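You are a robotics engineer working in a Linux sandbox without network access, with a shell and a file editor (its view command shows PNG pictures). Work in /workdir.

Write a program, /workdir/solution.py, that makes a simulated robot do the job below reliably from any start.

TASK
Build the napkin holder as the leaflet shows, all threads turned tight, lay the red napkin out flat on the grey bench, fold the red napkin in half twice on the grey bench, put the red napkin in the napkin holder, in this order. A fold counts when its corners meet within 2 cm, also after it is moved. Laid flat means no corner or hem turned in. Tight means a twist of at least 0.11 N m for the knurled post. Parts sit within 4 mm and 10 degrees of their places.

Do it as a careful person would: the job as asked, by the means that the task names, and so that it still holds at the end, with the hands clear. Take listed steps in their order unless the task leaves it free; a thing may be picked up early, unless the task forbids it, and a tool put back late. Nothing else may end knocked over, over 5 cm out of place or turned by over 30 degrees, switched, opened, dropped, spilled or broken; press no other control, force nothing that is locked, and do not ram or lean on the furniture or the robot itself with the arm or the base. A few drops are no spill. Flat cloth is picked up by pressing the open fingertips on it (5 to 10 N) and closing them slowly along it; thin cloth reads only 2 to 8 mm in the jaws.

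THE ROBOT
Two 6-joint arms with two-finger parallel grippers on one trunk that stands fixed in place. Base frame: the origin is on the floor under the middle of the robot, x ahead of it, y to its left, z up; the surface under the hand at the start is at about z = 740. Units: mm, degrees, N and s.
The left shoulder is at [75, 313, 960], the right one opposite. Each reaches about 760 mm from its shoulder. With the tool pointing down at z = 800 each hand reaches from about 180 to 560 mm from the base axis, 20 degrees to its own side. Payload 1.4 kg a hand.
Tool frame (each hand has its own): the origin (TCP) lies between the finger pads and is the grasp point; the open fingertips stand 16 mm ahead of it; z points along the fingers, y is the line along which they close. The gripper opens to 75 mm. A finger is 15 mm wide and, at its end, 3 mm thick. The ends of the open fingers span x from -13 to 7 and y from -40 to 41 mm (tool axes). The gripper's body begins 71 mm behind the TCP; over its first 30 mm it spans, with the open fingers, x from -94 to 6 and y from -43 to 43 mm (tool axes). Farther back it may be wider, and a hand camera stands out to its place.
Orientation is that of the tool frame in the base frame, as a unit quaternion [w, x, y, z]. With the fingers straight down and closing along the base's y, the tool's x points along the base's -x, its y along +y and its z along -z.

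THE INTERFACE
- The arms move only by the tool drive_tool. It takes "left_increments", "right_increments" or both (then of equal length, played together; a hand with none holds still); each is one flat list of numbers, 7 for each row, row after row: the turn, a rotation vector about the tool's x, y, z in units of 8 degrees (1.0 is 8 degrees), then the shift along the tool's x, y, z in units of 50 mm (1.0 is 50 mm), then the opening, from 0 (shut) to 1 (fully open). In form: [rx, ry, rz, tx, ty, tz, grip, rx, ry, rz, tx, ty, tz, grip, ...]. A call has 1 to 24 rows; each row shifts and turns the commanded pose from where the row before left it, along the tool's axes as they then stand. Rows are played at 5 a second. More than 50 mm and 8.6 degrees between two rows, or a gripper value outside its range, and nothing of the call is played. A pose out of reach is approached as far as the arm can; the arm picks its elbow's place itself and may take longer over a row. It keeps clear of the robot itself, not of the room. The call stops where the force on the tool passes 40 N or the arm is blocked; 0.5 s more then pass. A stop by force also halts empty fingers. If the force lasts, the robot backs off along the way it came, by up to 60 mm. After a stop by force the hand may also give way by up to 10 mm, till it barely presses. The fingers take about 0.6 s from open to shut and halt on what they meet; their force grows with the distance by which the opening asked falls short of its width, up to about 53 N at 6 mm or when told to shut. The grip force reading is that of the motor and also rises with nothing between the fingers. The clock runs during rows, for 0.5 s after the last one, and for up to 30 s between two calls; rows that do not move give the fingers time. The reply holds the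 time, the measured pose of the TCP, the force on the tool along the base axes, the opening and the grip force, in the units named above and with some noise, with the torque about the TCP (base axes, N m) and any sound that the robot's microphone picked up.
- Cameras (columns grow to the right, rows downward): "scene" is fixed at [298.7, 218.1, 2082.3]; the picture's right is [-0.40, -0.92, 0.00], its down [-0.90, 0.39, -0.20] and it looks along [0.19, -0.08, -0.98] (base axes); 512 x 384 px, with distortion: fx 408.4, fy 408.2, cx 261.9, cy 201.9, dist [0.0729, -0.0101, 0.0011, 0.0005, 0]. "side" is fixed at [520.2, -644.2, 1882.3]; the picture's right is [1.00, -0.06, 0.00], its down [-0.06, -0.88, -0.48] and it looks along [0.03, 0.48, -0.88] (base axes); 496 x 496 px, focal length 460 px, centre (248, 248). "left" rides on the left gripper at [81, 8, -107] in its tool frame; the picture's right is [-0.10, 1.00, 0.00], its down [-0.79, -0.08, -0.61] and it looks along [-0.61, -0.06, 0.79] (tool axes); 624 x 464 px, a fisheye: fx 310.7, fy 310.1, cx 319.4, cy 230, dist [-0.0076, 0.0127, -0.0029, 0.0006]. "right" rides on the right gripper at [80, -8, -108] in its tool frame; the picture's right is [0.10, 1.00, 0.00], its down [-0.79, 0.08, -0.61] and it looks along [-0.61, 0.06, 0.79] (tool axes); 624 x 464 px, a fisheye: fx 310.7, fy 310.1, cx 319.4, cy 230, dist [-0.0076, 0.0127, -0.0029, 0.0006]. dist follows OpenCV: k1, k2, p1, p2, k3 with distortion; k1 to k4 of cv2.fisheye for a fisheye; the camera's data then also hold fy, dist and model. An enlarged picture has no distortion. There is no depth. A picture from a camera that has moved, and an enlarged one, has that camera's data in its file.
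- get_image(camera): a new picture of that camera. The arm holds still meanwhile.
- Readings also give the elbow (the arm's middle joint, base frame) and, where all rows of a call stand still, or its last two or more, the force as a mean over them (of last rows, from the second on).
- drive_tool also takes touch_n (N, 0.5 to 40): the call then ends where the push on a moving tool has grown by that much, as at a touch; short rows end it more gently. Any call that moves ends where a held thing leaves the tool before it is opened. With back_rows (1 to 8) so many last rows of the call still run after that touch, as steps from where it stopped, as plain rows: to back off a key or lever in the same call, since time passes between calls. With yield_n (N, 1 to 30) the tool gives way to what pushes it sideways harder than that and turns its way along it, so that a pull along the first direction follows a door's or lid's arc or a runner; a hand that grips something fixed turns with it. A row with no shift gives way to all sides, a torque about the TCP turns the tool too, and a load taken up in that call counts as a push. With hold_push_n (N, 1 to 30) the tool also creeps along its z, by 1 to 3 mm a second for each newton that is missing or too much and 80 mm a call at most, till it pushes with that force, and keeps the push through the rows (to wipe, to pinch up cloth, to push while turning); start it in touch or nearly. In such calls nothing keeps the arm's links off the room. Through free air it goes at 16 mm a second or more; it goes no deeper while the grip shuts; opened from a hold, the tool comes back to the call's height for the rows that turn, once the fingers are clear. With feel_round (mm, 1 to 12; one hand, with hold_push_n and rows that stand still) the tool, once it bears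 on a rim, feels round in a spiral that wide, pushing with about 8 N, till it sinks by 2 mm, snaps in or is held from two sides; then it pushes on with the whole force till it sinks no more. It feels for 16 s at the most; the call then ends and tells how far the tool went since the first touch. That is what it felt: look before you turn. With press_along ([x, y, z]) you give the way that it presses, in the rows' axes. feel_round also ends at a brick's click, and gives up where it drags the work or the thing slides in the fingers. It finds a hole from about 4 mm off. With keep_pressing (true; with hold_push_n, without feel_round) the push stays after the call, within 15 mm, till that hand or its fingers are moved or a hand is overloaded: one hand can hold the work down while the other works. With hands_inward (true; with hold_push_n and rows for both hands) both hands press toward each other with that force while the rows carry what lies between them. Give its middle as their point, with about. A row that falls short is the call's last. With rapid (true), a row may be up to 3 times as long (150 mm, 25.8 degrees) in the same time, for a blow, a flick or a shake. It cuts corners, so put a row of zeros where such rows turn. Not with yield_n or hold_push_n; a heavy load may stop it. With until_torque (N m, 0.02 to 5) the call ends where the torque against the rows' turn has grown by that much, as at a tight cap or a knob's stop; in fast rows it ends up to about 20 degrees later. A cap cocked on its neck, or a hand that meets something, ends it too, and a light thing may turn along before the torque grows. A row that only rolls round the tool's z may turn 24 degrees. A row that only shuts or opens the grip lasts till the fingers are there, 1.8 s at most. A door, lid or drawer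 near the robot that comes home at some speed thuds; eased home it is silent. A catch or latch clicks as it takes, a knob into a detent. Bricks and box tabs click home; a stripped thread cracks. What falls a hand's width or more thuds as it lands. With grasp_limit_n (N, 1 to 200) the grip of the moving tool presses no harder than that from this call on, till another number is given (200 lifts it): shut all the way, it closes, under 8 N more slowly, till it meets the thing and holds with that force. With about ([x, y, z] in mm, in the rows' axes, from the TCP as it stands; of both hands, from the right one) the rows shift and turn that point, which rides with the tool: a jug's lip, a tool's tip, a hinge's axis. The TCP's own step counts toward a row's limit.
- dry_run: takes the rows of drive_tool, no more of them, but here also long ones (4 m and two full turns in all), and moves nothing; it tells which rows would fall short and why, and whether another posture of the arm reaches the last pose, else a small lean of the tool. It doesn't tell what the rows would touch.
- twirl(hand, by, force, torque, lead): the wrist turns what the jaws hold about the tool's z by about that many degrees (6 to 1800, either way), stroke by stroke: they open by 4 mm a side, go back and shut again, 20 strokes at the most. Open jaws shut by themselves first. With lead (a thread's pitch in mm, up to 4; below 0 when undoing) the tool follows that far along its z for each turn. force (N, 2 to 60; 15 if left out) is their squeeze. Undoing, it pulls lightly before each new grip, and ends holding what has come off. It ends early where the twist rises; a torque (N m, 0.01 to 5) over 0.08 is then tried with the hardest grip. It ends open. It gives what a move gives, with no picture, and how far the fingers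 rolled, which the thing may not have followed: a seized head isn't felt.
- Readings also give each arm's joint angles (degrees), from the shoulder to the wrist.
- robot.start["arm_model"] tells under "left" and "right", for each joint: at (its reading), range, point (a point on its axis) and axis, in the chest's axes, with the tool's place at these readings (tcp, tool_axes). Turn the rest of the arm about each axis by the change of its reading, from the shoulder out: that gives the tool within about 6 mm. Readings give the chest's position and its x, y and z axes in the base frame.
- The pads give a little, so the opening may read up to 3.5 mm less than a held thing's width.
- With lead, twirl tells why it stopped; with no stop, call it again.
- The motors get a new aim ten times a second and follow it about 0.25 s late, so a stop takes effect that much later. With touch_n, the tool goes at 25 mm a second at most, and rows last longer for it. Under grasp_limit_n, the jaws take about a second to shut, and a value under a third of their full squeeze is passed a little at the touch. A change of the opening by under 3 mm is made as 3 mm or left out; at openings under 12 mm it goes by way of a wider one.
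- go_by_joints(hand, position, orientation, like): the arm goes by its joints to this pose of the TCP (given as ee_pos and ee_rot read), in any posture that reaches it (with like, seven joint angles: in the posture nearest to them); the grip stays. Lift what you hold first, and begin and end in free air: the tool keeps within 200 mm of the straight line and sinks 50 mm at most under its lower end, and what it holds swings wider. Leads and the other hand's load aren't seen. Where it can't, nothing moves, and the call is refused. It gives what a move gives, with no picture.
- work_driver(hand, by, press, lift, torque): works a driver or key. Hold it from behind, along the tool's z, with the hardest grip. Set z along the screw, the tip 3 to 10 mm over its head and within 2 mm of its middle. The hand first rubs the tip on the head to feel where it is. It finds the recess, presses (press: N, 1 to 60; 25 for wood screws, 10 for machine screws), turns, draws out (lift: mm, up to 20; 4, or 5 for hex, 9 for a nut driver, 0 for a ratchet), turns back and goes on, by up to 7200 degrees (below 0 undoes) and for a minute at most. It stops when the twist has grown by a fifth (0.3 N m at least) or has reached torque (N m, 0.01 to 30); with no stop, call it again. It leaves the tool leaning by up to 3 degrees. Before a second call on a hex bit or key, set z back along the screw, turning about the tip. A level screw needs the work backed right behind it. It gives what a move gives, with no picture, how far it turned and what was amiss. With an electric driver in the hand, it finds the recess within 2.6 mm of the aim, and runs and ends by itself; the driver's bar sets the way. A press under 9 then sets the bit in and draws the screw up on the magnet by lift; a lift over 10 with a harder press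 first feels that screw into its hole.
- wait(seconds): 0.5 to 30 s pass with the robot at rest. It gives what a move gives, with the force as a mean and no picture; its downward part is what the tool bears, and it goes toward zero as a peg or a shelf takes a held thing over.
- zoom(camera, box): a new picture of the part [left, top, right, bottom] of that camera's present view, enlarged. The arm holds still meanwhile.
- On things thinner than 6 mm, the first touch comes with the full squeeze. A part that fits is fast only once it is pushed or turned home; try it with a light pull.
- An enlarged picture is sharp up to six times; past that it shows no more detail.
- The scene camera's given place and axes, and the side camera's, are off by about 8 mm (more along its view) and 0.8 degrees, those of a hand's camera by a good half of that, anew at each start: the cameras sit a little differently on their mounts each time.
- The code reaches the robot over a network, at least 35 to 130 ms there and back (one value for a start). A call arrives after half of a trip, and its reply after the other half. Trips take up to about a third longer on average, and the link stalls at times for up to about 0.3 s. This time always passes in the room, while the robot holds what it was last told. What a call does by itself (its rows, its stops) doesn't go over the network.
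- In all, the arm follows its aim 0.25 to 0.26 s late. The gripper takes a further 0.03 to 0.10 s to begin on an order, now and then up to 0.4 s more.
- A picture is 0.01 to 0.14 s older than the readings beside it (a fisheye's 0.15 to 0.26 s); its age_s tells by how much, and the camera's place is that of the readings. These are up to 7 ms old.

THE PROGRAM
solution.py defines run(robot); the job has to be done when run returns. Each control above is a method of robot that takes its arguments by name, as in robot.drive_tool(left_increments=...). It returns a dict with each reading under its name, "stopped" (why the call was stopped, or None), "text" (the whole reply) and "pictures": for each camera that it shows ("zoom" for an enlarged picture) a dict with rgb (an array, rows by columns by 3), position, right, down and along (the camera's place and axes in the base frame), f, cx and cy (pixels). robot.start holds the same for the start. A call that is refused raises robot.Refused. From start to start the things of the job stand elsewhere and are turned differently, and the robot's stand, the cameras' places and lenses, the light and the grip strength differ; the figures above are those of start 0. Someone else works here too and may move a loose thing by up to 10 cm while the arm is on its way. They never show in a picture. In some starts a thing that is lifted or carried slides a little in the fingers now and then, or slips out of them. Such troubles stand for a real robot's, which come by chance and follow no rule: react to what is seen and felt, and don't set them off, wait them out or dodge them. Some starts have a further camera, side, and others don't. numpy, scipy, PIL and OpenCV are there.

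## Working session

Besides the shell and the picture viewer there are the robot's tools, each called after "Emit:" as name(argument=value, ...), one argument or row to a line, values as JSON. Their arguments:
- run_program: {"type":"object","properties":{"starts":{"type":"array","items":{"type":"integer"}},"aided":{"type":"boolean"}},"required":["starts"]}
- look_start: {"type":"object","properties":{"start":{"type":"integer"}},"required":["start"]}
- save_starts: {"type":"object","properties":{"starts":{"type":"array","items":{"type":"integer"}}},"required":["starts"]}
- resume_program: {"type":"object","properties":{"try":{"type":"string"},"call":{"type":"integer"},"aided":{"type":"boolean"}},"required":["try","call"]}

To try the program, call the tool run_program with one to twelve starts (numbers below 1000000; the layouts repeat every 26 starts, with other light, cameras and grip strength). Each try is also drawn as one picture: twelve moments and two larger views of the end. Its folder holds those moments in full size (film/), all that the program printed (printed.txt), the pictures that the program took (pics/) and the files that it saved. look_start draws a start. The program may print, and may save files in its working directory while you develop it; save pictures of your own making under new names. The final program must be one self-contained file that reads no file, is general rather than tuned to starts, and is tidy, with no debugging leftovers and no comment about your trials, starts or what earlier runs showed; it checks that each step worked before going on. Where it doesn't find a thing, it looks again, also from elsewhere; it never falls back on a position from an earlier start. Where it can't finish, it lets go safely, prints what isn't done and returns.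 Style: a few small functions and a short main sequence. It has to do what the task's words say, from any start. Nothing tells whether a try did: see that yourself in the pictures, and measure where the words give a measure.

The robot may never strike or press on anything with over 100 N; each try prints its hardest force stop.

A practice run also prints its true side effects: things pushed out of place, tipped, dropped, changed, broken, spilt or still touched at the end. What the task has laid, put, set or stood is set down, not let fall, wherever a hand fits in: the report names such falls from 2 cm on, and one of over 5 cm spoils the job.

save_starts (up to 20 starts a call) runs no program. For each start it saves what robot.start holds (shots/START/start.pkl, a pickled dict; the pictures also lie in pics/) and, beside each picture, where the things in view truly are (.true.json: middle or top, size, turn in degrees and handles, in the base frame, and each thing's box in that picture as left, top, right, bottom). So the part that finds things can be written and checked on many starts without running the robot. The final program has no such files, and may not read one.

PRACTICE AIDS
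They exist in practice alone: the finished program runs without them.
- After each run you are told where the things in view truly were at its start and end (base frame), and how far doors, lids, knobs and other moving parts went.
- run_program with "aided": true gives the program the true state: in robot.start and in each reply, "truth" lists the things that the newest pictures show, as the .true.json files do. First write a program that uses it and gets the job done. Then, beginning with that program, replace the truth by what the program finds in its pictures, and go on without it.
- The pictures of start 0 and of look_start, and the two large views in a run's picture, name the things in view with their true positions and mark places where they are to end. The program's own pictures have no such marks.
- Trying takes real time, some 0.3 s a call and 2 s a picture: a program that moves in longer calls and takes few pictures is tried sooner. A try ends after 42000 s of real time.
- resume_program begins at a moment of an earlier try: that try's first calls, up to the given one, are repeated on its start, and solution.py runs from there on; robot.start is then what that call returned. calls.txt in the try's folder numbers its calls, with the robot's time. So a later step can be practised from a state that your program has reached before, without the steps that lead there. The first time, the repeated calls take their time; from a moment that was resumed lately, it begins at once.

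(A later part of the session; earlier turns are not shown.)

```bash
cd /workdir && PYTHONPATH=dev python3 - <<'EOF'
from sub import sub
s=open('src/f_assemble.py').read()
a=s.index('def swung('); b=s.index('def check_grasp')
s=s[:a]+'''def swung(rail, view):
    """The pose of a held rail, which may have swung round its bar and slid along it between the fingers."""
    light = np.log(cv2.GaussianBlur(view.rgb.astype(np.float32), (0, 0), 1).mean(-1) + 20)
    backdrop, hand = cv2.morphologyEx(light, cv2.MORPH_CLOSE, disc(17)), np.zeros(light.shape, np.uint8)
    for solid in gripper(view.width):
        cv2.fillConvexPoly(hand, cv2.convexHull(np.int32(view.project(carry(view.tool, solid.points)))), 1)
    thin = (np.clip(2 * (backdrop - light), 0, 1) - 0.5) * np.clip(2 * (backdrop - np.median(light[hand > 0])) - 0.7, 0, 1) * (hand == 0)
    wire = np.concatenate([np.linspace(a, b, int(norm(b - a)), endpoint=False) for a, b in zip(WIRE, WIRE[1:])])

    def changed(swing, slide):
        return rail.pose @ shift(0, slide, 56) @ turn(Y, swing) @ shift(z=-56)

    def merit(change):
        cells = view.project(carry(changed(*change), wire))
        cells = cells[view.inside(cells)]
        column, row = cells[np.unique(cells // 7 @ (1, 1000), return_index=True)[1]].round().astype(int).T
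        return thin[row, column].sum() - min(abs(change[0]) / 7, 2.5) - abs(change[1]) / 16

    return changed(*max(itertools.product(range(-135, 136, 3), range(-30, 31, 2)), key=merit))


'''+s[b:]
a=s.index('def sight_seat('); b=s.index('def strokes')
s=s[:a]+'''def sight_seat(room, part):
    """Correct the pose of a part that is held at its seat; returns the seat's pose as seen with it."""
    hand, kind = room.rig.right, part.kind
    view = hand.picture()
    part.pose = swung(part, view) if kind is RAIL else part.pose
    near = room.rig.zoom(view, np.r_[outskirts(part, 6), carry(room.holder @ part.seat, box((-20, 20), (-20, 20), (0,)))], 104)
    middle = pose(part.middle, hand.pose)
    place = Unknown(middle, (3, 0.5, 1.5), (3, 3, 3))
    body = [place, inv(middle) @ part.pose]
    holder, whole = sight_holder(room, view, [(body, kind.solids)])
    sights = [whole, Sight(near, whole.camera, [holder], HOLDER[:2] + (RIMS if kind is RAIL else HOLDER[2:] + STUDS), whole.screens),
              Sight(near, whole.camera, body, kind.solids, own_hand(view, whole.camera))]
    fit(sights, [holder, place], (20, 14, 10, 7, 5, 3, 2))
    trace(sights[1:], f"seat {np.round([s.matched() / max(20, s.expected) for s in sights], 2)}")
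    if sights[2].matched() > 0.5 * max(20, sights[2].expected):
        hand.grasp = inv(hand.pose) @ resolve(body)
    part.pose = hand.pose @ hand.grasp
    return min(holder.value @ part.seat @ kind.turns, key=lambda seat: apart(seat, part.pose)[1])


def held_well(hand):
    """Whether the part sits in the fingers about as one of the grips for seating it has it."""
    kind = hand.part.kind
    return hand.grip < kind.last and np.all(np.array(apart(inv(hand.grasp), kind.grips[hand.grip])) < (16, 18))


def over_seat(room, part):
    """Bring the held part close over its seat; returns the seat's pose as the hand sees it."""
    hand, kind = room.rig.right, part.kind
    tools = room.holder @ part.seat @ kind.turns @ inv(hand.grasp)
    slack = np.minimum(hand.slack(tools), hand.slack(moved(tools, 45 * Z)))
    if kind is POST:
        first = strokes(hand, room.holder @ part.seat)[1]
        liking = -np.array([apart(tool, first)[1] for tool in tools]) / 10
    else:
        liking = unit(at(room.holder) - at(room.holder @ part.seat)) @ -tools[:, :3, 0].T
    seat = room.holder @ part.seat @ kind.turns[np.argmax(np.minimum(slack, 6) + liking)]
    aloft = np.array([moved(seat @ inv(hand.grasp), height * Z) for height in (64, 55, 46)])
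    travel(room, hand, aloft[np.argmax(np.minimum(hand.slack(aloft), 1))])
    require(check_grasp(room, hand), f"a {kind.name} has shifted in the right hand")
    for height in (kind.mouth + 18, kind.mouth + 6):
        seat = hover(room, part, seat, height)
    return seat


def hover(room, part, seat, height):
    """Hold a part at a height over its seat, and look at both."""
    hand = room.rig.right
    require(hand.width > 1 and held_well(hand), f"a {part.kind.name} has shifted in the right hand")
    hand.go(moved(seat @ inv(hand.grasp), height * Z), 15)
    hand.settle(moved(seat @ inv(hand.grasp), height * Z))
    return sight_seat(room, part)


def probes(kind):
    """Changes to a seat's pose at which to try a part, in turn."""
    ring = [pose(radius * turn(Z, a)[:3, 0]) for radius in (1.8, 3.5) for a in range(0, 360, 60)]
    turned = [shift(y=end) @ turn(Z, angle) @ shift(y=-end) for angle in (1, -1) for end in (SOCKET_Y, -SOCKET_Y)]
    along = [shift(y=y) for y in (3, -3, 6, -6)]
    return [np.eye(4)] * 2 + {POST: ring, RAIL: turned + along[:2] + ring[:6], PLATE: along + ring[:6]}[kind]


def push_in(room, part, seat, depth):
    """Lower the held part into its seat, trying round about till its foot gets down to `depth`; returns the aim that holds it there."""
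    hand, kind = room.rig.right, part.kind
    tries, heights = probes(kind), {}
    for fresh in range(len(tries)):
        limit = np.clip(max(heights.values(), default=0) - 6, depth, depth + 3 * (kind is not RAIL))
        number = min(heights, key=heights.get) if depth <= min(heights.values(), default=limit) < limit else fresh
        above = moved(seat @ tries[number] @ inv(hand.grasp), (kind.mouth + 2.5) * Z)
        hand.go(above)
        hand.settle(above, 0.5)
        down = moved(hand.aim, -(kind.mouth + 1) * Z)
        hand.follow(hand.line(down, 4) + [hand.pushing(down, -3 * Z, at(hand.grasp))] * 2)
        heights[number] = part.pose[2, 3] - seat[2, 3] + FLEX * max(0, hand.force[2])
        print("   push", kind.name, number, untwist(inv(seat) @ part.pose), hand.force, round(heights[number], 1), truth_of(room, part))
        centred = moved(down, (at(seat @ tries[number]) - at(part.pose)) * [0.7, 0.7, 0])
        if "snap" in room.rig.heard or (heights[number] < limit and (kind is POST or stands_in(room, part))):
            return centred
        hand.go(moved(down, (kind.mouth + 7) * Z))
        if kind is RAIL or heights[number] < limit or fresh % 3 == 0:
            seat = hover(room, part, seat, kind.mouth + 6)
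    hand.go(moved(above, 40 * Z))
    raise Mishap(f"a {kind.name} does not go into its seat")


def stands_in(room, part):
    """Whether the foot of the held part is seen in its seat, and not beside it."""
    seat = sight_seat(room, part)
    ends = box((0,), np.array((-0.5, 0.5)) * np.ptp(part.kind.points[:, 1]), (0,))
    off = carry(inv(seat) @ part.pose, ends) - ends
    print("   stands", off.ravel())
    return norm(off[:, :2]).max() < 6


'''+s[b:]
open('src/f_assemble.py','w').write(s)
sub('f_assemble.py', "elif right.grip >= part.kind.last or apart(inv(right.grasp), part.kind.grips[right.grip])[1] > 20:", "elif not held_well(right):")
sub('f_assemble.py', "25 * np.abs(grips[:, 2, 1])", "25 * np.abs(grips[:, 2, 1] - 0.13)")
sub('e_parts.py', '''def enlarge(room, view, part, margin):
    kind = part.kind
    return room.rig.zoom(view, carry(part.pose, kind.points + margin * np.sign(kind.points - kind.middle)), 104 if view.hand else 86)''',
'''def outskirts(part, margin):
    return carry(part.pose, part.kind.points + margin * np.sign(part.kind.points - part.kind.middle))


def enlarge(room, view, part, margin):
    return room.rig.zoom(view, outskirts(part, margin), 104 if view.hand else 86)''')
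EOF
python3 build.py >/dev/null; cat > dev/railseat.py <<'EOF'
# replay sight_seat on right-hand pictures with a rail held near the holder
from util import *
import glob,re,time,lib
ims=[];lab=[]
for run in sys.argv[1:]:
    c=calls(run); cks=sorted(int(re.findall(r'ck_(\d+)',f)[0]) for f in glob.glob(f'/workdir/runs/{run}/ck_*.pkl'))
    for n,m in zip(cks,cks[1:]):
        room=ck(run,n); h=room.rig.right
        if h.part is None or h.part.kind is not RAIL: continue
        part=h.part; out=[]
        for i in range(n,m):
            k,a,r=c[i]
            if 'left_ee_pos' in r: h.update(r)
            if k=='get_image' and a['camera']=='right' and 2<h.width<8:
                v=h.mounted(View(r['pictures']['right'])); part.pose=h.pose@h.grasp
                if norm(part.middle-at(room.holder@part.seat))>110: continue
                t=[t for t in r['truth'] if t['name']=='wire rail' and 'centre' in t]; H=[t for t in r['truth'] if t['name']=='napkin holder' and 'centre' in t]
                if not t or not H: continue
                t=min(t,key=lambda t:norm(t['centre']-part.middle)); H=flat_pose(*H[0]['centre'][:2],H[0]['yaw'])
                h.picture=lambda:v; room.rig.zoom=lambda v,*a:v
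                try: seat=sight_seat(room,part)
                except Mishap: continue
                S=H@part.seat; S=min(S@RAIL.turns,key=lambda s:apart(s,seat)[1])
                e=carry(inv(seat),part.middle)-carry(inv(S),t['centre']); yaw=((heading((inv(seat)@part.pose)[:3,0])-(t['yaw']-heading(S[:3,0])))+45)%90-45
                out.append('%d: %4.1f %4.1f %4.1f y%4.1f t%d/%d'%(i,*e,yaw,round(np.degrees(np.arccos((inv(seat)@part.pose)[2,2]))),t['tilt']))
                s=Sight(v,[v.pose],[part.pose],RAIL.solids,[([v.tool],gripper(v.width))]); s.search(2); ims.append(draw([s])); lab.append(f'{run[9:]} {i}')
        if out: print(run[9:],'g',h.grip,' | '.join(out))
pickle.dump((ims,lab),open('/tmp/sw.pk','wb'))
EOF
cd dev; python3 railseat.py 055_start14 055_start15 055_start21 055_start7 055_start19 055_start23 2>&1 | cut -c1-150
```

```text
14 g 60 291:  1.1 -1.3 -2.5 y-0.3 t2/1 | 295:  0.9 -0.6 -2.6 y-0.4 t4/1 | 300:  1.2 -1.8 -3.2 y-0.5 t3/2
14 g 4 340: -2.3  4.5 -5.0 y-1.6 t1/1 | 344: -2.9 -4.7 -3.7 y-1.4 t1/1 | 348: -1.9 -2.6 -4.5 y-1.3 t1/1
14 g 4 414:  0.3  3.7 -4.5 y-1.1 t2/4 | 421:  0.1  1.3 -3.4 y-1.0 t1/4 | 424:  1.6  2.0 -5.5 y-1.2 t1/4
14 g 4 534: -3.2  3.4 -4.2 y 0.5 t68/66 | 542: -2.9 -0.8 -2.2 y 6.0 t71/66 | 550: -3.5 -1.3 -2.6 y 7.0 t71/66
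14 g 5 662: -0.1 -3.1  0.6 y-0.8 t1/1 | 666: -0.8  3.1  0.7 y-0.1 t1/1 | 674: -0.0  1.5 -0.6 y-0.6 t1/1
15 g 60 282:  0.5 -2.9 -0.8 y-0.4 t1/1 | 290:  0.7 -3.8 -0.9 y-0.3 t4/2 | 296:  0.6 -3.1 -1.1 y-0.4 t3/1
15 g 8 340: -1.2 -1.0 -4.3 y-1.0 t2/2 | 346: -0.4 -3.3 -5.6 y-0.5 t2/3 | 353:  0.7 -5.2 -7.3 y-1.4 t4/4
15 g 8 373: -0.6 -6.4 -8.1 y-6.9 t67/66 | 378:  0.8 -6.2 -7.9 y-8.2 t70/66 | 386:  0.7 -5.7 -7.2 y-6.3 t69/66
15 g 8 406: -0.0 -2.4 -0.5 y-5.5 t69/66 | 412:  0.6 -2.3 -0.8 y-10.8 t71/67 | 418:  0.9 -2.6  0.3 y-12.2 t70/64
15 g 6 513:  1.3  0.7 10.3 y-31.3 t77/77 | 517:  2.2  0.6 11.6 y-34.5 t77/77 | 522:  2.3  1.3 10.7 y-35.1 t77/78
15 g 16 590: -1.3  1.9 -1.1 y-0.6 t0/1 | 598:  1.5  0.6 -1.0 y-0.1 t3/1 | 606:  3.0  2.4 -2.3 y-0.0 t2/0
21 g 1 352:  0.7  0.0 -0.8 y-0.6 t1/4 | 360: -1.1 -0.9 -1.9 y-1.0 t2/3 | 364:  0.0 -0.2 -2.3 y-1.0 t3/3
21 g 8 427: -0.3 -1.6 -0.7 y-1.1 t3/2 | 435: -0.0 -3.0 -1.6 y-0.6 t2/2 | 440: -0.1 -3.4 -2.4 y-1.3 t3/2
21 g 8 474: -0.2  1.1 -1.3 y 0.8 t3/3 | 481: -1.1  0.6 -3.0 y 0.3 t3/4 | 486: -0.2 -0.3 -3.7 y 0.4 t4/4
21 g 8 518:  1.8 -3.8  7.1 y-44.6 t88/70 | 526:  1.9 -4.6  4.5 y-34.5 t79/70 | 534:  2.0 -4.3  4.1 y-39.2 t79/71
21 g 6 637:  3.0  1.1 -2.8 y 0.7 t1/2 | 645:  6.2  3.4 -3.7 y 1.3 t1/1 | 651:  9.5  3.3 -4.4 y 1.0 t3/1
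21 g 0 828: -2.8  7.6  0.6 y-0.4 t1/4 | 835:  0.3  8.9 -1.3 y-0.9 t3/4 | 839:  2.7 11.0 -1.4 y-1.3 t3/4
21 g 0 909:  2.5  7.8 -1.3 y-1.1 t3/1 | 913:  3.5  2.9 -2.4 y-1.0 t3/1 | 918:  4.5  4.6 -3.1 y-0.5 t3/1
21 g 0 968:  2.4  6.5 -2.0 y-0.4 t1/1 | 974:  2.4  3.6 -1.1 y-0.9 t2/1 | 981:  3.3  0.5 -2.7 y-0.4 t1/1
7 g 8 295:  1.8  1.8 -2.4 y-0.2 t4/2 | 303:  1.4 -0.3 -4.3 y-0.8 t3/0 | 309:  1.2 -1.4 -5.3 y-0.1 t3/1
7 g 8 374: -0.6 -0.7 -2.3 y 0.3 t1/2 | 380:  0.9 -1.6 -3.0 y-0.3 t3/1 | 384:  1.4 -2.3 -4.0 y-1.0 t5/1
7 g 3 429:  2.6 -0.5  0.6 y 0.2 t1/5 | 433:  0.9  1.1 -1.0 y-0.6 t4/5 | 437:  1.4  2.9 -1.2 y-0.1 t4/5
7 g 29 520:  2.1  0.8 -4.9 y 0.0 t1/4 | 528:  0.4 -1.5 -6.1 y 0.2 t16/18 | 535:  0.7 -1.5 -6.7 y 0.3 t16/18
7 g 29 556: -0.9 -1.7 -6.1 y-0.5 t29/30 | 564: -0.1 -0.9 -6.1 y 0.2 t30/30 | 569: -0.7 -1.9 -5.7 y-0.3 t29/30
7 g 29 590:  1.1  1.3 -7.3 y 3.1 t36/43 | 597:  2.6 -1.6 -8.5 y 3.7 t35/43 | 602:  2.0 -1.3 -8.4 y 2.8 t36/43
7 g 0 676: -1.7 -1.3 -0.7 y-0.3 t1/5 | 682: -1.7 -1.8 -0.6 y-0.2 t0/3 | 688: -2.1 -0.9 -1.6 y 0.2 t1/3
19 g 63 421: -0.2 -1.0 -0.7 y 0.2 t1/1 | 429: -0.7  0.4 -2.7 y-0.4 t14/14 | 437: -0.6  1.0 -3.0 y-0.5 t15/14
19 g 60 512:  1.2 -2.7 -2.6 y-0.8 t1/1 | 520: -0.3 -2.6 -4.1 y-1.0 t15/17 | 528: -0.6 -2.4 -5.7 y-1.2 t15/17
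19 g 60 550: -3.1 -0.9 -1.9 y 7.7 t73/69 | 557: -2.0 -0.7 -3.0 y 6.4 t71/68 | 565: -3.0 -1.1 -5.2 y 5.1 t71/68
19 g 60 585:  0.8 -0.4 -6.7 y-9.9 t57/67 | 591:  5.3 -1.1 -0.8 y-3.0 t1/5 | 595:  0.8 -0.6  0.8 y-0.0 t7/5
19 g 1 643: -3.6  0.3 -6.8 y10.8 t97/115
19 g 1 720:  0.6 -3.8  0.0 y-0.5 t1/1 | 727:  0.6 -4.4 -0.6 y-0.5 t2/1 | 732: -1.3 -3.9 -0.3 y-1.1 t3/1
19 g 0 831: -1.9 -1.7 -0.9 y-0.1 t1/2 | 837: -1.6 -2.5 -1.4 y-0.2 t1/2 | 841: -1.9 -2.7 -1.4 y-0.1 t1/2
23 g 8 303:  0.8 -6.1 -3.6 y-0.2 t2/1 | 311:  0.2 -3.7 -5.8 y-0.3 t2/2 | 314:  2.0 -5.4 -6.3 y-0.7 t5/2
23 g 57 364:  0.3 -0.7 -6.4 y-0.1 t1/1 | 368: -0.8 -0.2 -6.2 y-0.3 t15/12 | 375: -0.3 -0.5 -6.8 y 0.0 t15/13
23 g 1 444:  0.6 -0.9 -3.9 y 0.3 t1/0 | 448:  0.5 -0.5 -4.7 y-0.1 t0/1 | 453:  0.7 -0.9 -5.5 y 0.1 t1/2
```

```bash
cd /workdir && PYTHONPATH=dev python3 - <<'EOF'
from sub import sub
s=open('src/f_assemble.py').read()
a=s.index('def sight_seat('); b=s.index('def held_well')
s=s[:a]+'''def watch(room, part, seat):
    """Bring the left hand's camera to see a seat from the side, which the right hand's sees from above."""
    left, right = room.rig.hands
    point = carry(seat, (0, 0, 30))
    tools = lookouts(room, left, point, (330, 400, 480, 580, 700), 815)
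    gazes, ranges = gaze_of(left, tools, point), norm((tools @ left.mount)[:, :3, 3] - point)
    sideways = 1 if part.kind is POST else np.minimum(np.abs(gazes @ seat[:3, 0]), 0.75)
    merits = sideways - np.abs(gazes[:, 2] + 0.4) - ranges / 600 - np.abs(left.joints(tools) - left.joints(left.aim)).sum(1) / 3000
    for tool in tools[np.argsort(-merits)[:60:15]]:
        with contextlib.suppress(Mishap):
            return travel(room, left, tool, JAW_SPAN)


def sight_seat(room, part):
    """Correct the pose of a part that is held at its seat; returns the seat's pose as seen with it."""
    (left, hand), kind = room.rig.hands, part.kind
    view, side = hand.picture(), left.picture()
    part.pose = swung(part, view) if kind is RAIL else part.pose
    middle = pose(part.middle, hand.pose)
    place, lookout = Unknown(middle, (3, 0.5, 3), (3, 3, 3)), Unknown(side.tool, 8, 1.5)
    body = [place, inv(middle) @ part.pose]
    holder, above = sight_holder(room, view, [(body, kind.solids)])
    beside = Sight(side, [lookout, left.mount], [holder], HOLDER, above.screens + own_hand(side, [lookout]))
    sights, own = [], []
    for whole in [above] + [beside] * (fit([beside], [lookout], NEAR_SEARCH) > 0.55):
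        near = room.rig.zoom(whole.view, np.r_[outskirts(part, 6), carry(room.holder @ part.seat, box((-20, 20), (-20, 20), (0,)))], 104)
        sights += [whole, Sight(near, whole.camera, [holder], HOLDER[:2] + (RIMS if kind is RAIL else HOLDER[2:] + STUDS), whole.screens)]
        own.append(Sight(near, whole.camera, body, kind.solids, own_hand(view, above.camera) + own_hand(whole.view, whole.camera) + [([holder], HOLDER[1:])]))
    fit(sights + own, [holder, place, lookout], (30, 20, 14, 10, 7, 5, 3, 2))
    trace(sights[1::2] + own, f"seat {np.round([s.matched() / max(20, s.expected) for s in sights + own], 2)}")
    if sum(s.matched() for s in own) > 0.5 * max(20, sum(s.expected for s in own)):
        hand.grasp = inv(hand.pose) @ resolve(body)
    part.pose = hand.pose @ hand.grasp
    seat = min(holder.value @ part.seat @ kind.turns, key=lambda seat: apart(seat, part.pose)[1])
    print("   seen", untwist(inv(seat) @ part.pose), truth_at(room, part, seat))
    return seat


'''+s[b:]
open('src/f_assemble.py','w').write(s)
sub('f_assemble.py', '''    require(check_grasp(room, hand), f"a {kind.name} has shifted in the right hand")
    for height in (kind.mouth + 18, kind.mouth + 6):''','''    require(check_grasp(room, hand), f"a {kind.name} has shifted in the right hand")
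    watch(room, part, seat)
    for height in (kind.mouth + 18, kind.mouth + 6):''')
sub('f_assemble.py', '''    hand.go(down)
    hand.part, turned''','''    hand.go(down)
    park(room, room.rig.left)
    hand.part, turned''')
sub('f_assemble.py', '''    require(measure(room, part, view, (1, 4, 4), (4, 2, 1), seat), "the name plate is not in its slot")''','''    require(measure(room, part, view, (1, 4, 4), (4, 2, 1), seat), "the name plate is not in its slot")''')
sub('f_assemble.py', '''    release(room, hand)
    part.pose = seat
    view = look_at''','''    release(room, hand)
    park(room, room.rig.left)
    part.pose = seat
    view = look_at''')
sub('f_assemble.py', '''    hand.go(moved(down, -2 * Z), 20)
    release(room, hand)
    return True''','''    hand.go(moved(down, -2 * Z), 20)
    release(room, hand)
    return True''')
open('dev/devtail.py','a').write('''def truth_at(room, part, seat):
    name = {'post': 'knurled post', 'rail': 'wire rail'}.get(part.kind.name, part.kind.name)
    c = [t for t in things(room.rig, name) if 'centre' in t]; H = [t for t in things(room.rig, 'napkin holder') if 'centre' in t]
    if not c or not H: return 'no truth'
    t = min(c, key=lambda t: norm(t['centre'] - part.middle)); H = flat_pose(*H[0]['centre'][:2], H[0]['yaw'])
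    S = min(H @ part.seat @ part.kind.turns, key=lambda s: apart(s, seat)[1])
    return f"E {carry(inv(seat), part.middle) - carry(inv(S), t['centre'])} tilt {np.degrees(np.arccos((inv(seat) @ part.pose)[2, 2])):.0f}/{t['tilt']}"
''')
EOF
grep -n "def park" -A6 src/c_plan.py | tail -8; cat > tests/asm2.py <<'EOF'
import os
CK = eval(open('/workdir/ck.txt').read())
@guard
def run(robot):
    room, _ = restore(robot, *CK); relink(room); rig = room.rig
    for part in room.parts:
        if not part.fast:
            persist(room, f"fit a {part.kind.name}", lambda: fit_step(room, part), lambda: find_again(room, part), 3)
            clock(room, part.kind.name)
    park(room, *rig.hands); checkpoint(room, 'built'); say('built', rig.robot.n, round(rig.reply['time']))
EOF
echo "('055_start15', 337)" > ck.txt; python3 build.py tests/common.py tests/asm2.py
```

```text
--
141:def park(room, *hands):
142-    """Move hands out of the scene camera's way."""
143-    for hand in hands:
144-        if apart(hand.aim, park_pose(room, hand))[0] > 15:
145-            travel(room, hand, park_pose(room, hand))
146-
147-
```

Emit:
resume_program(
  try="055_start15",
  call=337,
  aided=true,
)

```text
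start 15: the program ran to its end; ended at 570 s after 93 calls; force stops 0; side effects: none; picture: runs/056_start15/film.png
truly, at the start (base frame, mm): napkin holder middle [527.0, -359.0, 752.0], turned 10.0 degrees; name plate middle [333.0, 286.0, 769.0], turned -87.0 degrees; wire rail middle [514.0, 330.0, 778.0], turned -87.0 degrees; knurled post middle [370.0, 302.0, 760.0], turned -138.0 degrees; wire rail middle [517.0, 260.0, 778.0], turned -87.0 degrees; knurled post middle [531.0, 365.0, 760.0], turned 108.0 degrees; red napkin middle [469.0, 54.0, 759.0], its own corners [[535.0, 93.0, 744.0], [538.0, -31.0, 751.0], [440.0, -50.0, 741.0], [378.0, 185.0, 741.0]], 27% lying open; grey bench top [648.0, -70.0, 740.0], turned -90.0 degrees; napkin holder top [527.0, -359.0, 752.0], turned 10.0 degrees; rail board middle [461.0, 292.0, 755.0], turned -87.0 degrees
truly, at the end (base frame, mm): napkin holder middle [477.0, -351.0, 752.0], turned 11.0 degrees; name plate middle [502.0, -479.0, 772.0], turned -169.0 degrees; wire rail middle [349.0, -376.0, 782.0], turned 11.0 degrees; knurled post middle [393.0, -235.0, 780.0], turned -147.0 degrees; wire rail middle [604.0, -326.0, 782.0], turned 11.0 degrees; knurled post middle [511.0, -212.0, 780.0], turned -69.0 degrees; red napkin middle [469.0, 54.0, 759.0], its own corners [[535.0, 93.0, 744.0], [538.0, -31.0, 751.0], [440.0, -50.0, 741.0], [378.0, 185.0, 741.0]], 27% lying open; grey bench top [648.0, -70.0, 740.0], turned -90.0 degrees; napkin holder top [477.0, -351.0, 752.0], turned 11.0 degrees; rail board middle [459.0, 292.0, 755.0], turned -87.0 degrees
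built 430 570
```

```bash
cd /workdir && grep -v "^   t[0-9]* \(holder\|board\)" runs/056_start15/log.txt | cut -c1-150; sh dev/t.sh 4 400 056_start15 $(grep " seat \[" runs/056_start15/log.txt | sed -n '1,4p;9,12p' | sed 's/ *t\([0-9]*\) .*/\1/')
```

```text
   t0 rail 0.94 a0
   t2 seat [1.  1.  0.9 0.8 0.9 0.7]
   t3 seat [1.  1.  0.9 0.8 0.9 0.7]
   seen [ 4.6  0.7 30.5 -4.7 -2.2  0.9] E [ 0.1 -0.3 -3.1] tilt 5/5
   t5 seat [1.  0.8 0.9 0.8 1.  0.8]
   t6 seat [1.  0.8 0.9 0.8 1.  0.8]
   seen [-0.5  0.4 21.3 -0.4  1.3  0. ] E [ 0.6  0.6 -0.2] tilt 1/2
   push rail 0 [ 0.3  0.7 -0.1  0.3 -0.4  0.1] [ 1.  -0.2  0.4] 0.0 err [-1.5 -3.2 -1.2] tilt 0/0
   t8 seat [0.8 1.  1.  0.9 0.9 0.7]
   t9 seat [0.8 1.  1.  0.9 0.9 0.7]
   seen [ 2.6 -1.4 -0.3 -1.7 -2.2  0.2] E [ 0.9 -0.5 -1.9] tilt 3/0
   stands [ 2.9 -1.4  2.1  2.3 -1.5 -2.8]
   [369 heard] snap
   press 8 [ 1.5  0.4 -3.1 -0.9 -2.2  0.3] [-0.3  0.6  6.1] snap
rail: sim 497 real 46 call 372
   pick right 6.378667098770428 66 18
   t11 name plate 0.70 a7
       err [-6.6 10.   8.2] tilt 2/0
   pick right 5.234676195835835 66 18
   t12 name plate 0.56 a7
   t13 name plate 0.61 a7
[checkpoint fit a name plate: call 389]
   t16 name plate 0.93 a0
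   t18 seat [0.8 0.8 0.9 0.9 1.  0.5]
   t19 seat [0.8 0.8 0.9 0.9 1.  0.5]
   seen [ 2.2 -4.6 32.1 -0.7 -0.4  0.1] E [0.5 8.1 0.1] tilt 1/1
   t21 seat [0.9 0.8 1.  0.9 0.9 1. ]
   t22 seat [0.9 0.8 1.  0.9 0.9 1. ]
   seen [-1.  -8.9 18.9 -0.2 -0.1  0. ] E [-0.2  0.1  0.9] tilt 0/1
   push name plate 0 [ 0.6 -1.7  2.2 -0.3  0.3 -0.5] [ 0.6 -0.4  3.2] 3.3 err [ 4.4 -1.1  2.2] tilt 0/1
   t24 seat [0.9 0.8 1.  0.9 0.3 0.9]
   t25 seat [0.9 0.8 1.  0.9 0.3 0.9]
   seen [-1.   0.3  2.5 -0.   0.   0.2] E [-0.8  1.1  0.5] tilt 0/1
   stands [-0.9  0.3  2.5 -1.2  0.3  2.5]
   t27 name plate 1.00 a0
       err [ 2.2 -1.2  2.2] tilt 1/0
   seated [ 0.1 -0.3  0.8] -0.09597706327356499 err [ 2.2 -1.2  2.2] tilt 1/0
name plate: sim 566 real 133 call 429
[checkpoint built: call 430]
built 430 570
```

View /workdir/a.png

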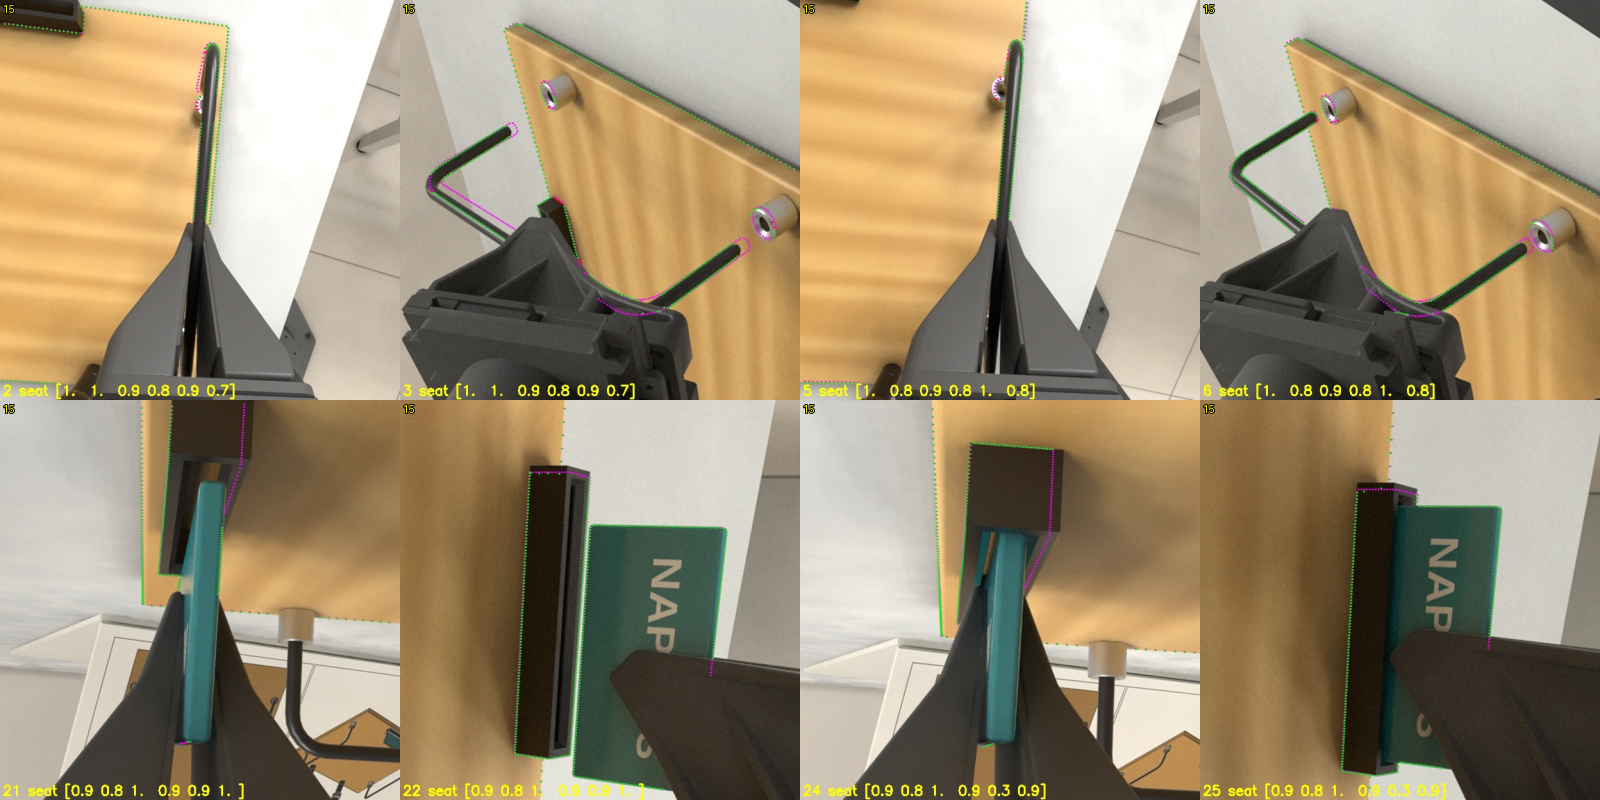

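```bash
cd /workdir && python3 - <<'EOF'
import glob,re
for f in sorted(glob.glob('runs/055_start*/log.txt')):
    L=open(f).read().split('\n'); out=[]
    for i in range(len(L)-2):
        a,b=[re.match(r'   t(\d+) board ([\d.]+)',l) for l in L[i:i+2]]
        if a and b and 'pick' not in L[i-1]: out.append(f"t{a[1]} {a[2]}/{b[2]}{'!' if 'come up' in L[i+2] else ''}")
    print(f[14:16],' '.join(out))
EOF
sed -n '/fit a name plate/,$p' runs/055_start21/log.txt | cut -c1-100 | head -24; grep -n "name plate" runs/055_start21/log.txt | head -5
```

```text
11 t8 0.99/1.00 t9 1.00/0.99 t10 0.99/1.00 t11 1.00/0.94 t12 0.94/1.00 t13 1.00/1.00 t14 1.00/0.79 t46 0.95/0.38 t61 0.90/0.00 t75 0.83/0.41
14 t26 0.97/0.44 t41 0.89/0.00 t108 0.99/0.06
15 t26 0.98/0.43 t41 0.97/0.02 t131 0.92/0.23
16 t8 0.72/0.65 t9 0.65/0.97 t10 0.97/0.97 t11 0.97/0.83 t12 0.83/0.97 t13 0.97/0.96 t14 0.96/0.96
19 t41 0.98/0.00 t112 0.94/0.01 t167 0.99/0.42
21 t54 0.97/0.00
23 t8 0.99/0.98 t9 0.98/0.97 t10 0.97/0.96 t11 0.96/0.97 t12 0.97/1.00 t13 1.00/1.00 t14 1.00/0.94 t46 0.98/0.00 t61 0.95/0.00 t94 0.99/0.38
25 t8 0.92/0.91 t9 0.91/0.87 t10 0.87/0.92 t11 0.92/0.94 t12 0.94/0.88 t13 0.88/0.98 t14 0.98/0.91 t46 0.91/0.36 t61 0.95/0.00 t75 1.00/0.06
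7/ t28 0.99/0.43 t45 0.96/0.00 t135 0.85/0.43
8/ t26 0.44/0.65! t35 0.45/0.93! t44 0.45/0.66! t53 0.47/0.93! t62 0.44/0.60! t72 0.48/0.25
[checkpoint fit a name plate: call 1013]
   t189 0.93
   t190 1.00
   t191 name plate 0.48 a7
       err [ 0.3  2.9 -0. ] tilt 0/0
   pick right 7.945479229920433 10 18
   t192 board 0.79
   t193 name plate 0.17 a2
Trying again: a name plate is not where it was.
[checkpoint fit a name plate: call 1026]
   t194 0.93
   t195 1.00
   t196 name plate 0.48 a7
       err [ 0.3  2.9 -0. ] tilt 0/0
   pick right 7.726869019723697 24 18
   t197 board 0.76
   t198 name plate 0.03 a2
Trying again: a name plate is not where it was.
[checkpoint fit a name plate: call 1039]
   t199 0.93
   t200 1.00
   t201 name plate 0.48 a7
       err [ 0.3  2.8 -0. ] tilt 0/0
   pick right 7.053079459821696 10 18
380:   t188 name plate 0.16 a2
381:Trying again: a name plate is not where it was.
382:[checkpoint fit a name plate: call 1013]
385:   t191 name plate 0.48 a7
389:   t193 name plate 0.17 a2
```

```bash
cd /workdir && sh dev/t.sh 4 400 055_start21 191-193 197-198 055_start8 26-27 72
```

```text
(no output)
```

View /workdir/a.png

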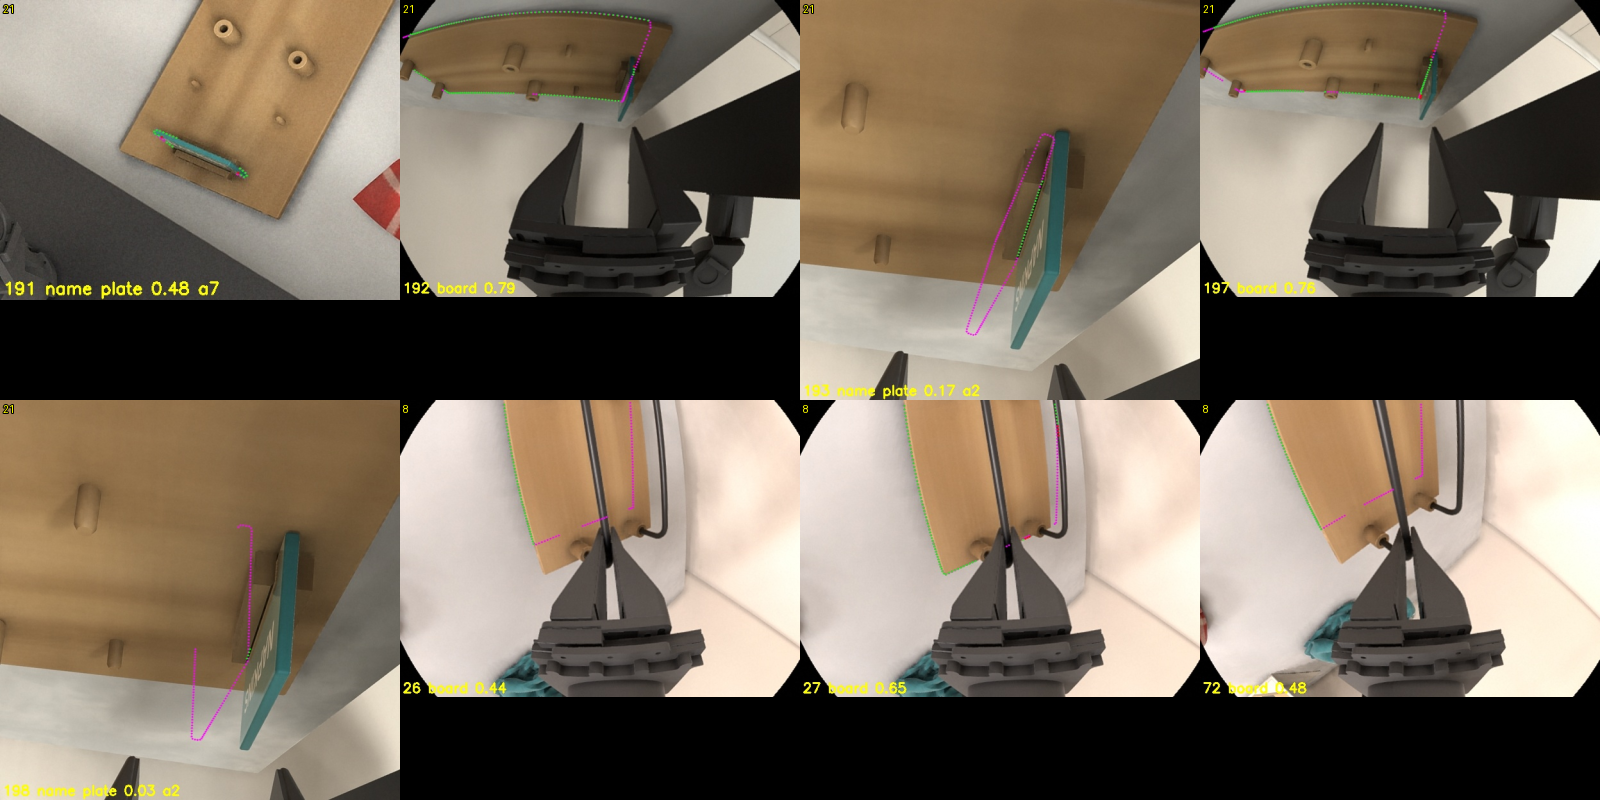

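```bash
cd /workdir && sed -n '/checkpoint fit a post/,$p' runs/055_start16/log.txt | grep -v "^   t[0-9]* [01]\|stroke" | cut -c1-110 | sed -n '1,200p' | grep -n "pick\|Trying\|err\|checkp" | sed -n '1,44p'; sh dev/t.sh 3 450 055_start16 $(grep " post " runs/055_start16/log.txt | grep "^   t" | sed -n '2p;12,13p' | sed 's/ *t\([0-9]*\) .*/\1/')
```

```text
1:[checkpoint fit a post: call 85]
2:   pick left 7.988402543407049 349 29.6
4:       err [-1.4  1.8 -3.5] tilt 83/84
5:   pick left 7.708841855012934 349 29.6
7:[checkpoint fit a post: call 102]
11:       err [-1.6 -0.7  1.4] tilt 33/35
12:[checkpoint fit a post: call 117]
18:   push post [0 0 0] [ 0.7  1.2  4.6 -0.  -0.4  0. ] [-0.9 -1.   4.2] 6.1 err [-0.3 -2.4  2.8] tilt 0/0
20:   pick left -inf None None
21:Trying again: no hand can get at a post.
22:[checkpoint fit a post: call 203]
24:   pick left -9.858110964258799 1087 23.6
26:       err [ 0.   2.6 -2.4] tilt 84/83
27:   pick left -8.858417315758832 1087 23.6
28:Trying again: the left hand missed a post.
29:[checkpoint fit a post: call 226]
31:   pick left -10.066480571190166 1087 23.6
33:       err [ 0.   2.4 -2.5] tilt 84/83
34:   pick left -10.829914013333687 1087 23.6
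35:Trying again: the left hand missed a post.
36:[checkpoint fit a post: call 249]
38:   pick left -4.948802060942514 1488 23.6
40:       err [-1.   1.1 -2.6] tilt 84/83
41:   pick left -7.32757634982411 733 23.6
43:       err [-0.   1.2 -2. ] tilt 81/83
44:   pick left -3.006378304704473 733 23.6
45:Trying again: the left hand missed a post.
46:[checkpoint fit a post: call 275]
48:   pick left -8.271549642373813 733 23.6
50:       err [ 0.3  0.7 -2.3] tilt 83/84
51:   pick left -7.462223933672156 733 23.6
52:Trying again: the left hand missed a post.
53:[checkpoint fit a post: call 298]
55:   pick left -4.661216022287531 733 23.6
57:       err [ 0.5  2.  -2.1] tilt 84/83
58:   pick left -5.11503976667499 733 23.6
59:Trying again: the left hand missed a post.
60:[checkpoint fit a post: call 320]
62:   pick left -7.293032368648529 733 23.6
64:       err [ 0.2  1.1 -2.2] tilt 85/84
65:   pick left -7.698580592450767 733 23.6
66:Trying again: the left hand missed a post.
67:[checkpoint fit a post: call 343]
69:   pick left -7.3369966706709135 733 23.6
```

View /workdir/a.png

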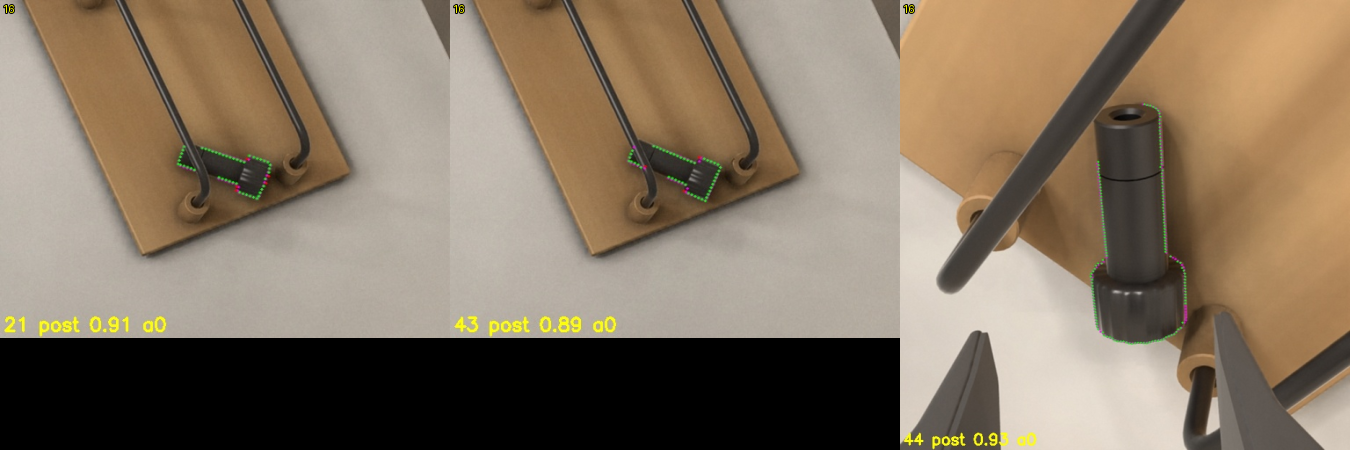

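```bash
cd /workdir/dev && cat feas.py | head -32; python3 - <<'EOF'
from util import *
room=ck('055_start16',203); part=room.parts[1]; room.mishaps=0
w=seating_grips(room,part)
print(part.middle, [p.middle.round() for p in room.parts[2:4]])
def sc():
    m=pick_margins(room,room.rig.left,part)[0]; return round(m.max(),1),(m>0).sum()
print('now',sc())
for i in (2,3):
    P=room.parts[i].pose; room.parts[i].pose=None; print('without',i,sc()); room.parts[i].pose=P
P=[p.pose for p in room.parts]
room.parts[2].pose=room.parts[3].pose=None; print('without both',sc())
for p,q in zip(room.parts,P): p.pose=q
B=room.board
for d in (20,40,80):
    by=np.array([-d,0,0]); place_board(room,moved(B,by)); part.pose=moved(P[1],by); print(d,sc())
EOF
```

```text
from layouts import *
import time, lib
lib.print=lambda *a:None
class FR(FakeRobot):
    def get_image(s,camera): return s.start
def room_of(i):
    room=true_room(i); room.rig.robot=FR(i); room.rig.overview=lambda: View(room.rig.robot.start['pictures']['scene'])
    find_clutter(room); list_parts(room)
    for h in room.rig.hands: h.command=h.read=park_pose(room,h)
    return room
if __name__=='__main__':
  for i in map(int,sys.argv[1:]):
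    room=room_of(i); out=[i,int(at(room.rig.left.aim)[1])]; t=time.time()
    posts=[t for t in room.T['knurled post'] if 'centre' in t]
    for p,tt in zip(room.parts[:2],posts): p.pose=bedded(room,POST,flat_pose(*tt['centre'][:2],tt['yaw'])@POST.rests[0])
    if not workable(room,room.holder,4):
        try:
            g,by=plan_drag(room); room.holder=dragged(room.holder,carry(room.holder@g,(0,0,16)),by); out+=['drag',int(norm(by)),int(heading(by))]
        except Exception as e: out+=['NODRAG']
    for p in room.parts:
        if p.pose is None: continue
        w=seating_grips(room,p); k=p.kind
        r=[choose_pick(room,h,p,w) for h in room.rig.hands]; h=int(r[1][0]>r[0][0]); s,n,o=r[h]
        if n is None: out.append('| NONE')
        else:
            m=plan_meeting(room,room.rig.left,p,inv(k.grips[n]),k.widths[n],*w) if h==0 else (99,0,n)
            out.append(f"| {k.name[0]} {'LR'[h]} {s:.0f} m{m[0]:.0f} g{m[2]} seat{seat_margins(room,p).max():.0f}")
        p.fast=True; p.on_board=False; p.pose=room.holder@p.seat
    print(*out,round(time.time()-t),flush=True)
[604.8  306.25 759.91] [array([547., 277., 778.]), array([545., 347., 778.])]
now (np.float64(-2.9), np.int64(0))
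without 2 (np.float64(6.0), np.int64(38))
without 3 (np.float64(4.0), np.int64(6))
without both (np.float64(6.0), np.int64(48))
20 (np.float64(-2.9), np.int64(0))
40 (np.float64(-2.9), np.int64(0))
80 (np.float64(-2.9), np.int64(0))
```

```bash
cd /workdir && PYTHONPATH=dev python3 - <<'EOF'
from sub import sub
sub('a_zshapes.py', "box((-39, 39), (SLOT_Y - 6, SLOT_Y + 6)", "box((-40, 40), (SLOT_Y - 6.5, SLOT_Y + 6.5)")
sub('e_parts.py', "    sight = Sight(view, camera, [board], BOARD, own_hand(view, camera))",
 "    sight = Sight(view, camera, [board], BOARD, own_hand(view, camera) + [([board, p.stand], p.kind.solids) for p in room.parts if p.on_board])")
sub('e_parts.py', "def sight_board(room, view, guess):", "def sight_board(room, view):")
sub('e_parts.py', "near a pose, and the pose that fits best.\"\"\"\n    camera, board = [view.tool, view.hand.mount], Unknown(guess, ", "about where it lay, and the pose that fits best.\"\"\"\n    camera, board = [view.tool, view.hand.mount], Unknown(room.board, ")
s=open('src/f_assemble.py').read()
a=s.index('def board_lifted('); b=s.index('def grounded')
s=s[:a]+s[b:]
a=s.index('def pick_up('); b=s.index('def release')
s=s[:a]+'''def look_closely(room, part, view):
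    """The pose of a part that a hand is about to take; None if it lies elsewhere nearby, where it is then noted."""
    share, board = sight_board(room, view) if part.on_board else (0, None)
    last = part.pose
    for part.pose in ([board @ part.stand] if share > 0.7 else []) + [last]:
        if measure(room, part, view, (6, 6, 3), 8):
            return grounded(room, part, view)
    require(not part.on_board and spot(room, part, view, view), f"a {part.kind.name} is not where it was")


def take(room, hand, part, number, opening):
    """Grip a part and lift it. In its stand it is held lightly, so that it can turn in the fingers and does not jam."""
    stood = part.on_board
    close_on(room, hand, part, number, opening, 12 if stood and part.kind is RAIL else 200)
    way = lift_out(room, hand, part)
    hand.jaws(0, grasp_limit_n=200)
    if not check_grasp(room, hand) or (stood and part.kind is RAIL and sight_board(room, hand.picture())[0] < 0.66):
        hand.follow(way[::-1])
        release(room, hand)
        raise Mishap(f"a {part.kind.name} does not come up as it should")


def pick_up(room, part):
    """Take a loose part with the hand that can best."""
    wanted = seating_grips(room, part)
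    hand = max(room.rig.hands, key=lambda h: choose_pick(room, h, part, wanted)[0])
    park(room, room.rig.other(hand))
    seen = None
    for _ in range(4):
        score, number, opening = choose_pick(room, hand, part, wanted)
        print("   pick", hand.name, score, number, opening)
        require(number is not None, f"no hand can get at a {part.kind.name}")
        look = backed(part.pose @ part.kind.grips[number], LOOK_BACK)
        if seen is not None and np.all(np.array(apart(look, hand.pose)) < (25, 17)):
            part.pose = seen
            return take(room, hand, part, number, opening)
        travel(room, hand, look, opening + 16)
        seen = look_closely(room, part, hand.picture())
        if not part.on_board and part.pose[2, 2] < 0.9:
            part.pose = bedded(room, part.kind, part.pose)
    raise Mishap(f"a {part.kind.name} does not lie still")


def first_to_take(room, part):
    """The part itself, or a rail that stands so close over it that the fingers do not get at it."""
    rails = [p for p in room.parts if p.kind is RAIL and p.on_board and part.kind is POST]
    if rails and max(pick_margins(room, hand, part)[0].max() for hand in room.rig.hands) < min(room.mishaps, 4) - 1:
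        return min(rails, key=lambda rail: min(block.distance(part.middle) for block in rail.blocks()))
    return part


'''+s[b:]
a=s.index('def slot_in('); b=s.index('# ---------------------------------------------------------------- building')
s=s[:a]+'''def slot_in(room, part, seat):
    """Stand the name plate in its slot; tells whether the left hand sees it sit right."""
    left, hand = room.rig.hands
    hand.go(push_in(room, part, seat, 6.0))
    release(room, hand)
    view = left.picture()
    part.pose = seat = sight_holder(room, view, [([seat], part.kind.solids)])[0].value @ inv(room.holder) @ seat
    require(measure(room, part, view, (0.5, 4, 4), (4, 1, 1), seat, 0.75), "the name plate is not in its slot")
    off = inv(seat) @ part.pose
    print("   seated", carry(off, part.kind.middle) - part.kind.middle, np.degrees(np.arcsin(off[2, 1])), truth_of(room, part))
    return norm(carry(off, part.kind.middle) - part.kind.middle) < 4.5 and abs(off[2, 1]) < np.sin(np.radians(5))


'''+s[b:]
open('src/f_assemble.py','w').write(s)
sub('f_assemble.py', "    part.pose = seat = sight_holder(room, view, [([seat], part.kind.solids)])[0].value @ inv(room.holder) @ seat",
 "    part.pose = seat = sight_holder(room, view, [([seat], part.kind.solids)])[0].value @ part.seat")
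sub('f_assemble.py', '''def close_on(room, hand, part, number, opening):''', '''def close_on(room, hand, part, number, opening, squeeze=200):''')
sub('f_assemble.py', "not width - 5 < hand.jaws(0) < width + 3:\n        hand.jaws(opening)", "not width - 5 < hand.jaws(0, grasp_limit_n=squeeze) < width + 3:\n        hand.jaws(opening, grasp_limit_n=200)")
sub('f_assemble.py', '''    poses = [hand.aim] + path(max(ways, key=merit))
''', '''    poses = [hand.aim] + path(max(ways, key=merit))
    poses[1:5] = [p @ turn(Y, min(room.mishaps, 2) * (-1) ** i) for i, p in enumerate(poses[1:5])]
''')
sub('f_assemble.py', '''    elif left.part:
        pass_on(room, part)
    elif not right.part:
        pick_up(room, part)
''', '''    elif not left.part and not right.part:
        pick_up(room, first_to_take(room, part))
    elif part not in (left.part, right.part):
        put_down(room, left if left.part else right)
    elif left.part:
        pass_on(room, part)
''')
sub('f_assemble.py', '''    if part.kind is RAIL:
        part.pose = swung(part, view)
        hand.grasp = inv(hand.pose) @ part.pose
    for mm in (2, 7):''', '''    if part.kind is RAIL:
        part.pose = swung(part, view)
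        hand.grasp = inv(hand.pose) @ part.pose
    for mm in (2, 7):''')
sub('f_assemble.py', '''        if "snap" in room.rig.heard or hand.force[2] > 32 or (seat - part.pose)[2, 3] - FLEX * hand.force[2] > 9:
            break''', '''        slid = at(part.pose) - at(seat) + FLEX * hand.force[2] * Z
        if "snap" in room.rig.heard or hand.force[2] > 32 or slid[2] < -8 or norm(slid[:2]) > 12:
            break''')
EOF
sed -n '/^def fit_step/,/^def find_again/p' src/f_assemble.py; python3 build.py tests/common.py tests/asm1.py
```

```text
def fit_step(room, part):
    """Take the next step with a part, from whichever hand has it."""
    left, right = room.rig.hands
    if not workable(room, room.holder, -4 if right.part or left.part else 4):
        if right.part:
            put_down(room, right)
            search(room, part)
        drag_holder(room)
    elif not left.part and not right.part:
        pick_up(room, first_to_take(room, part))
    elif part not in (left.part, right.part):
        put_down(room, left if left.part else right)
    elif left.part:
        pass_on(room, part)
    elif not held_well(right):
        put_down(room, right)
        search(room, part)
    else:
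        room.rig.heard = ""
        part.fast = {POST: screw_on, RAIL: click_in, PLATE: slot_in}[part.kind](room, part, over_seat(room, part))
        place_holder(room, room.holder)
    return part.fast


def find_again(room, part):
```

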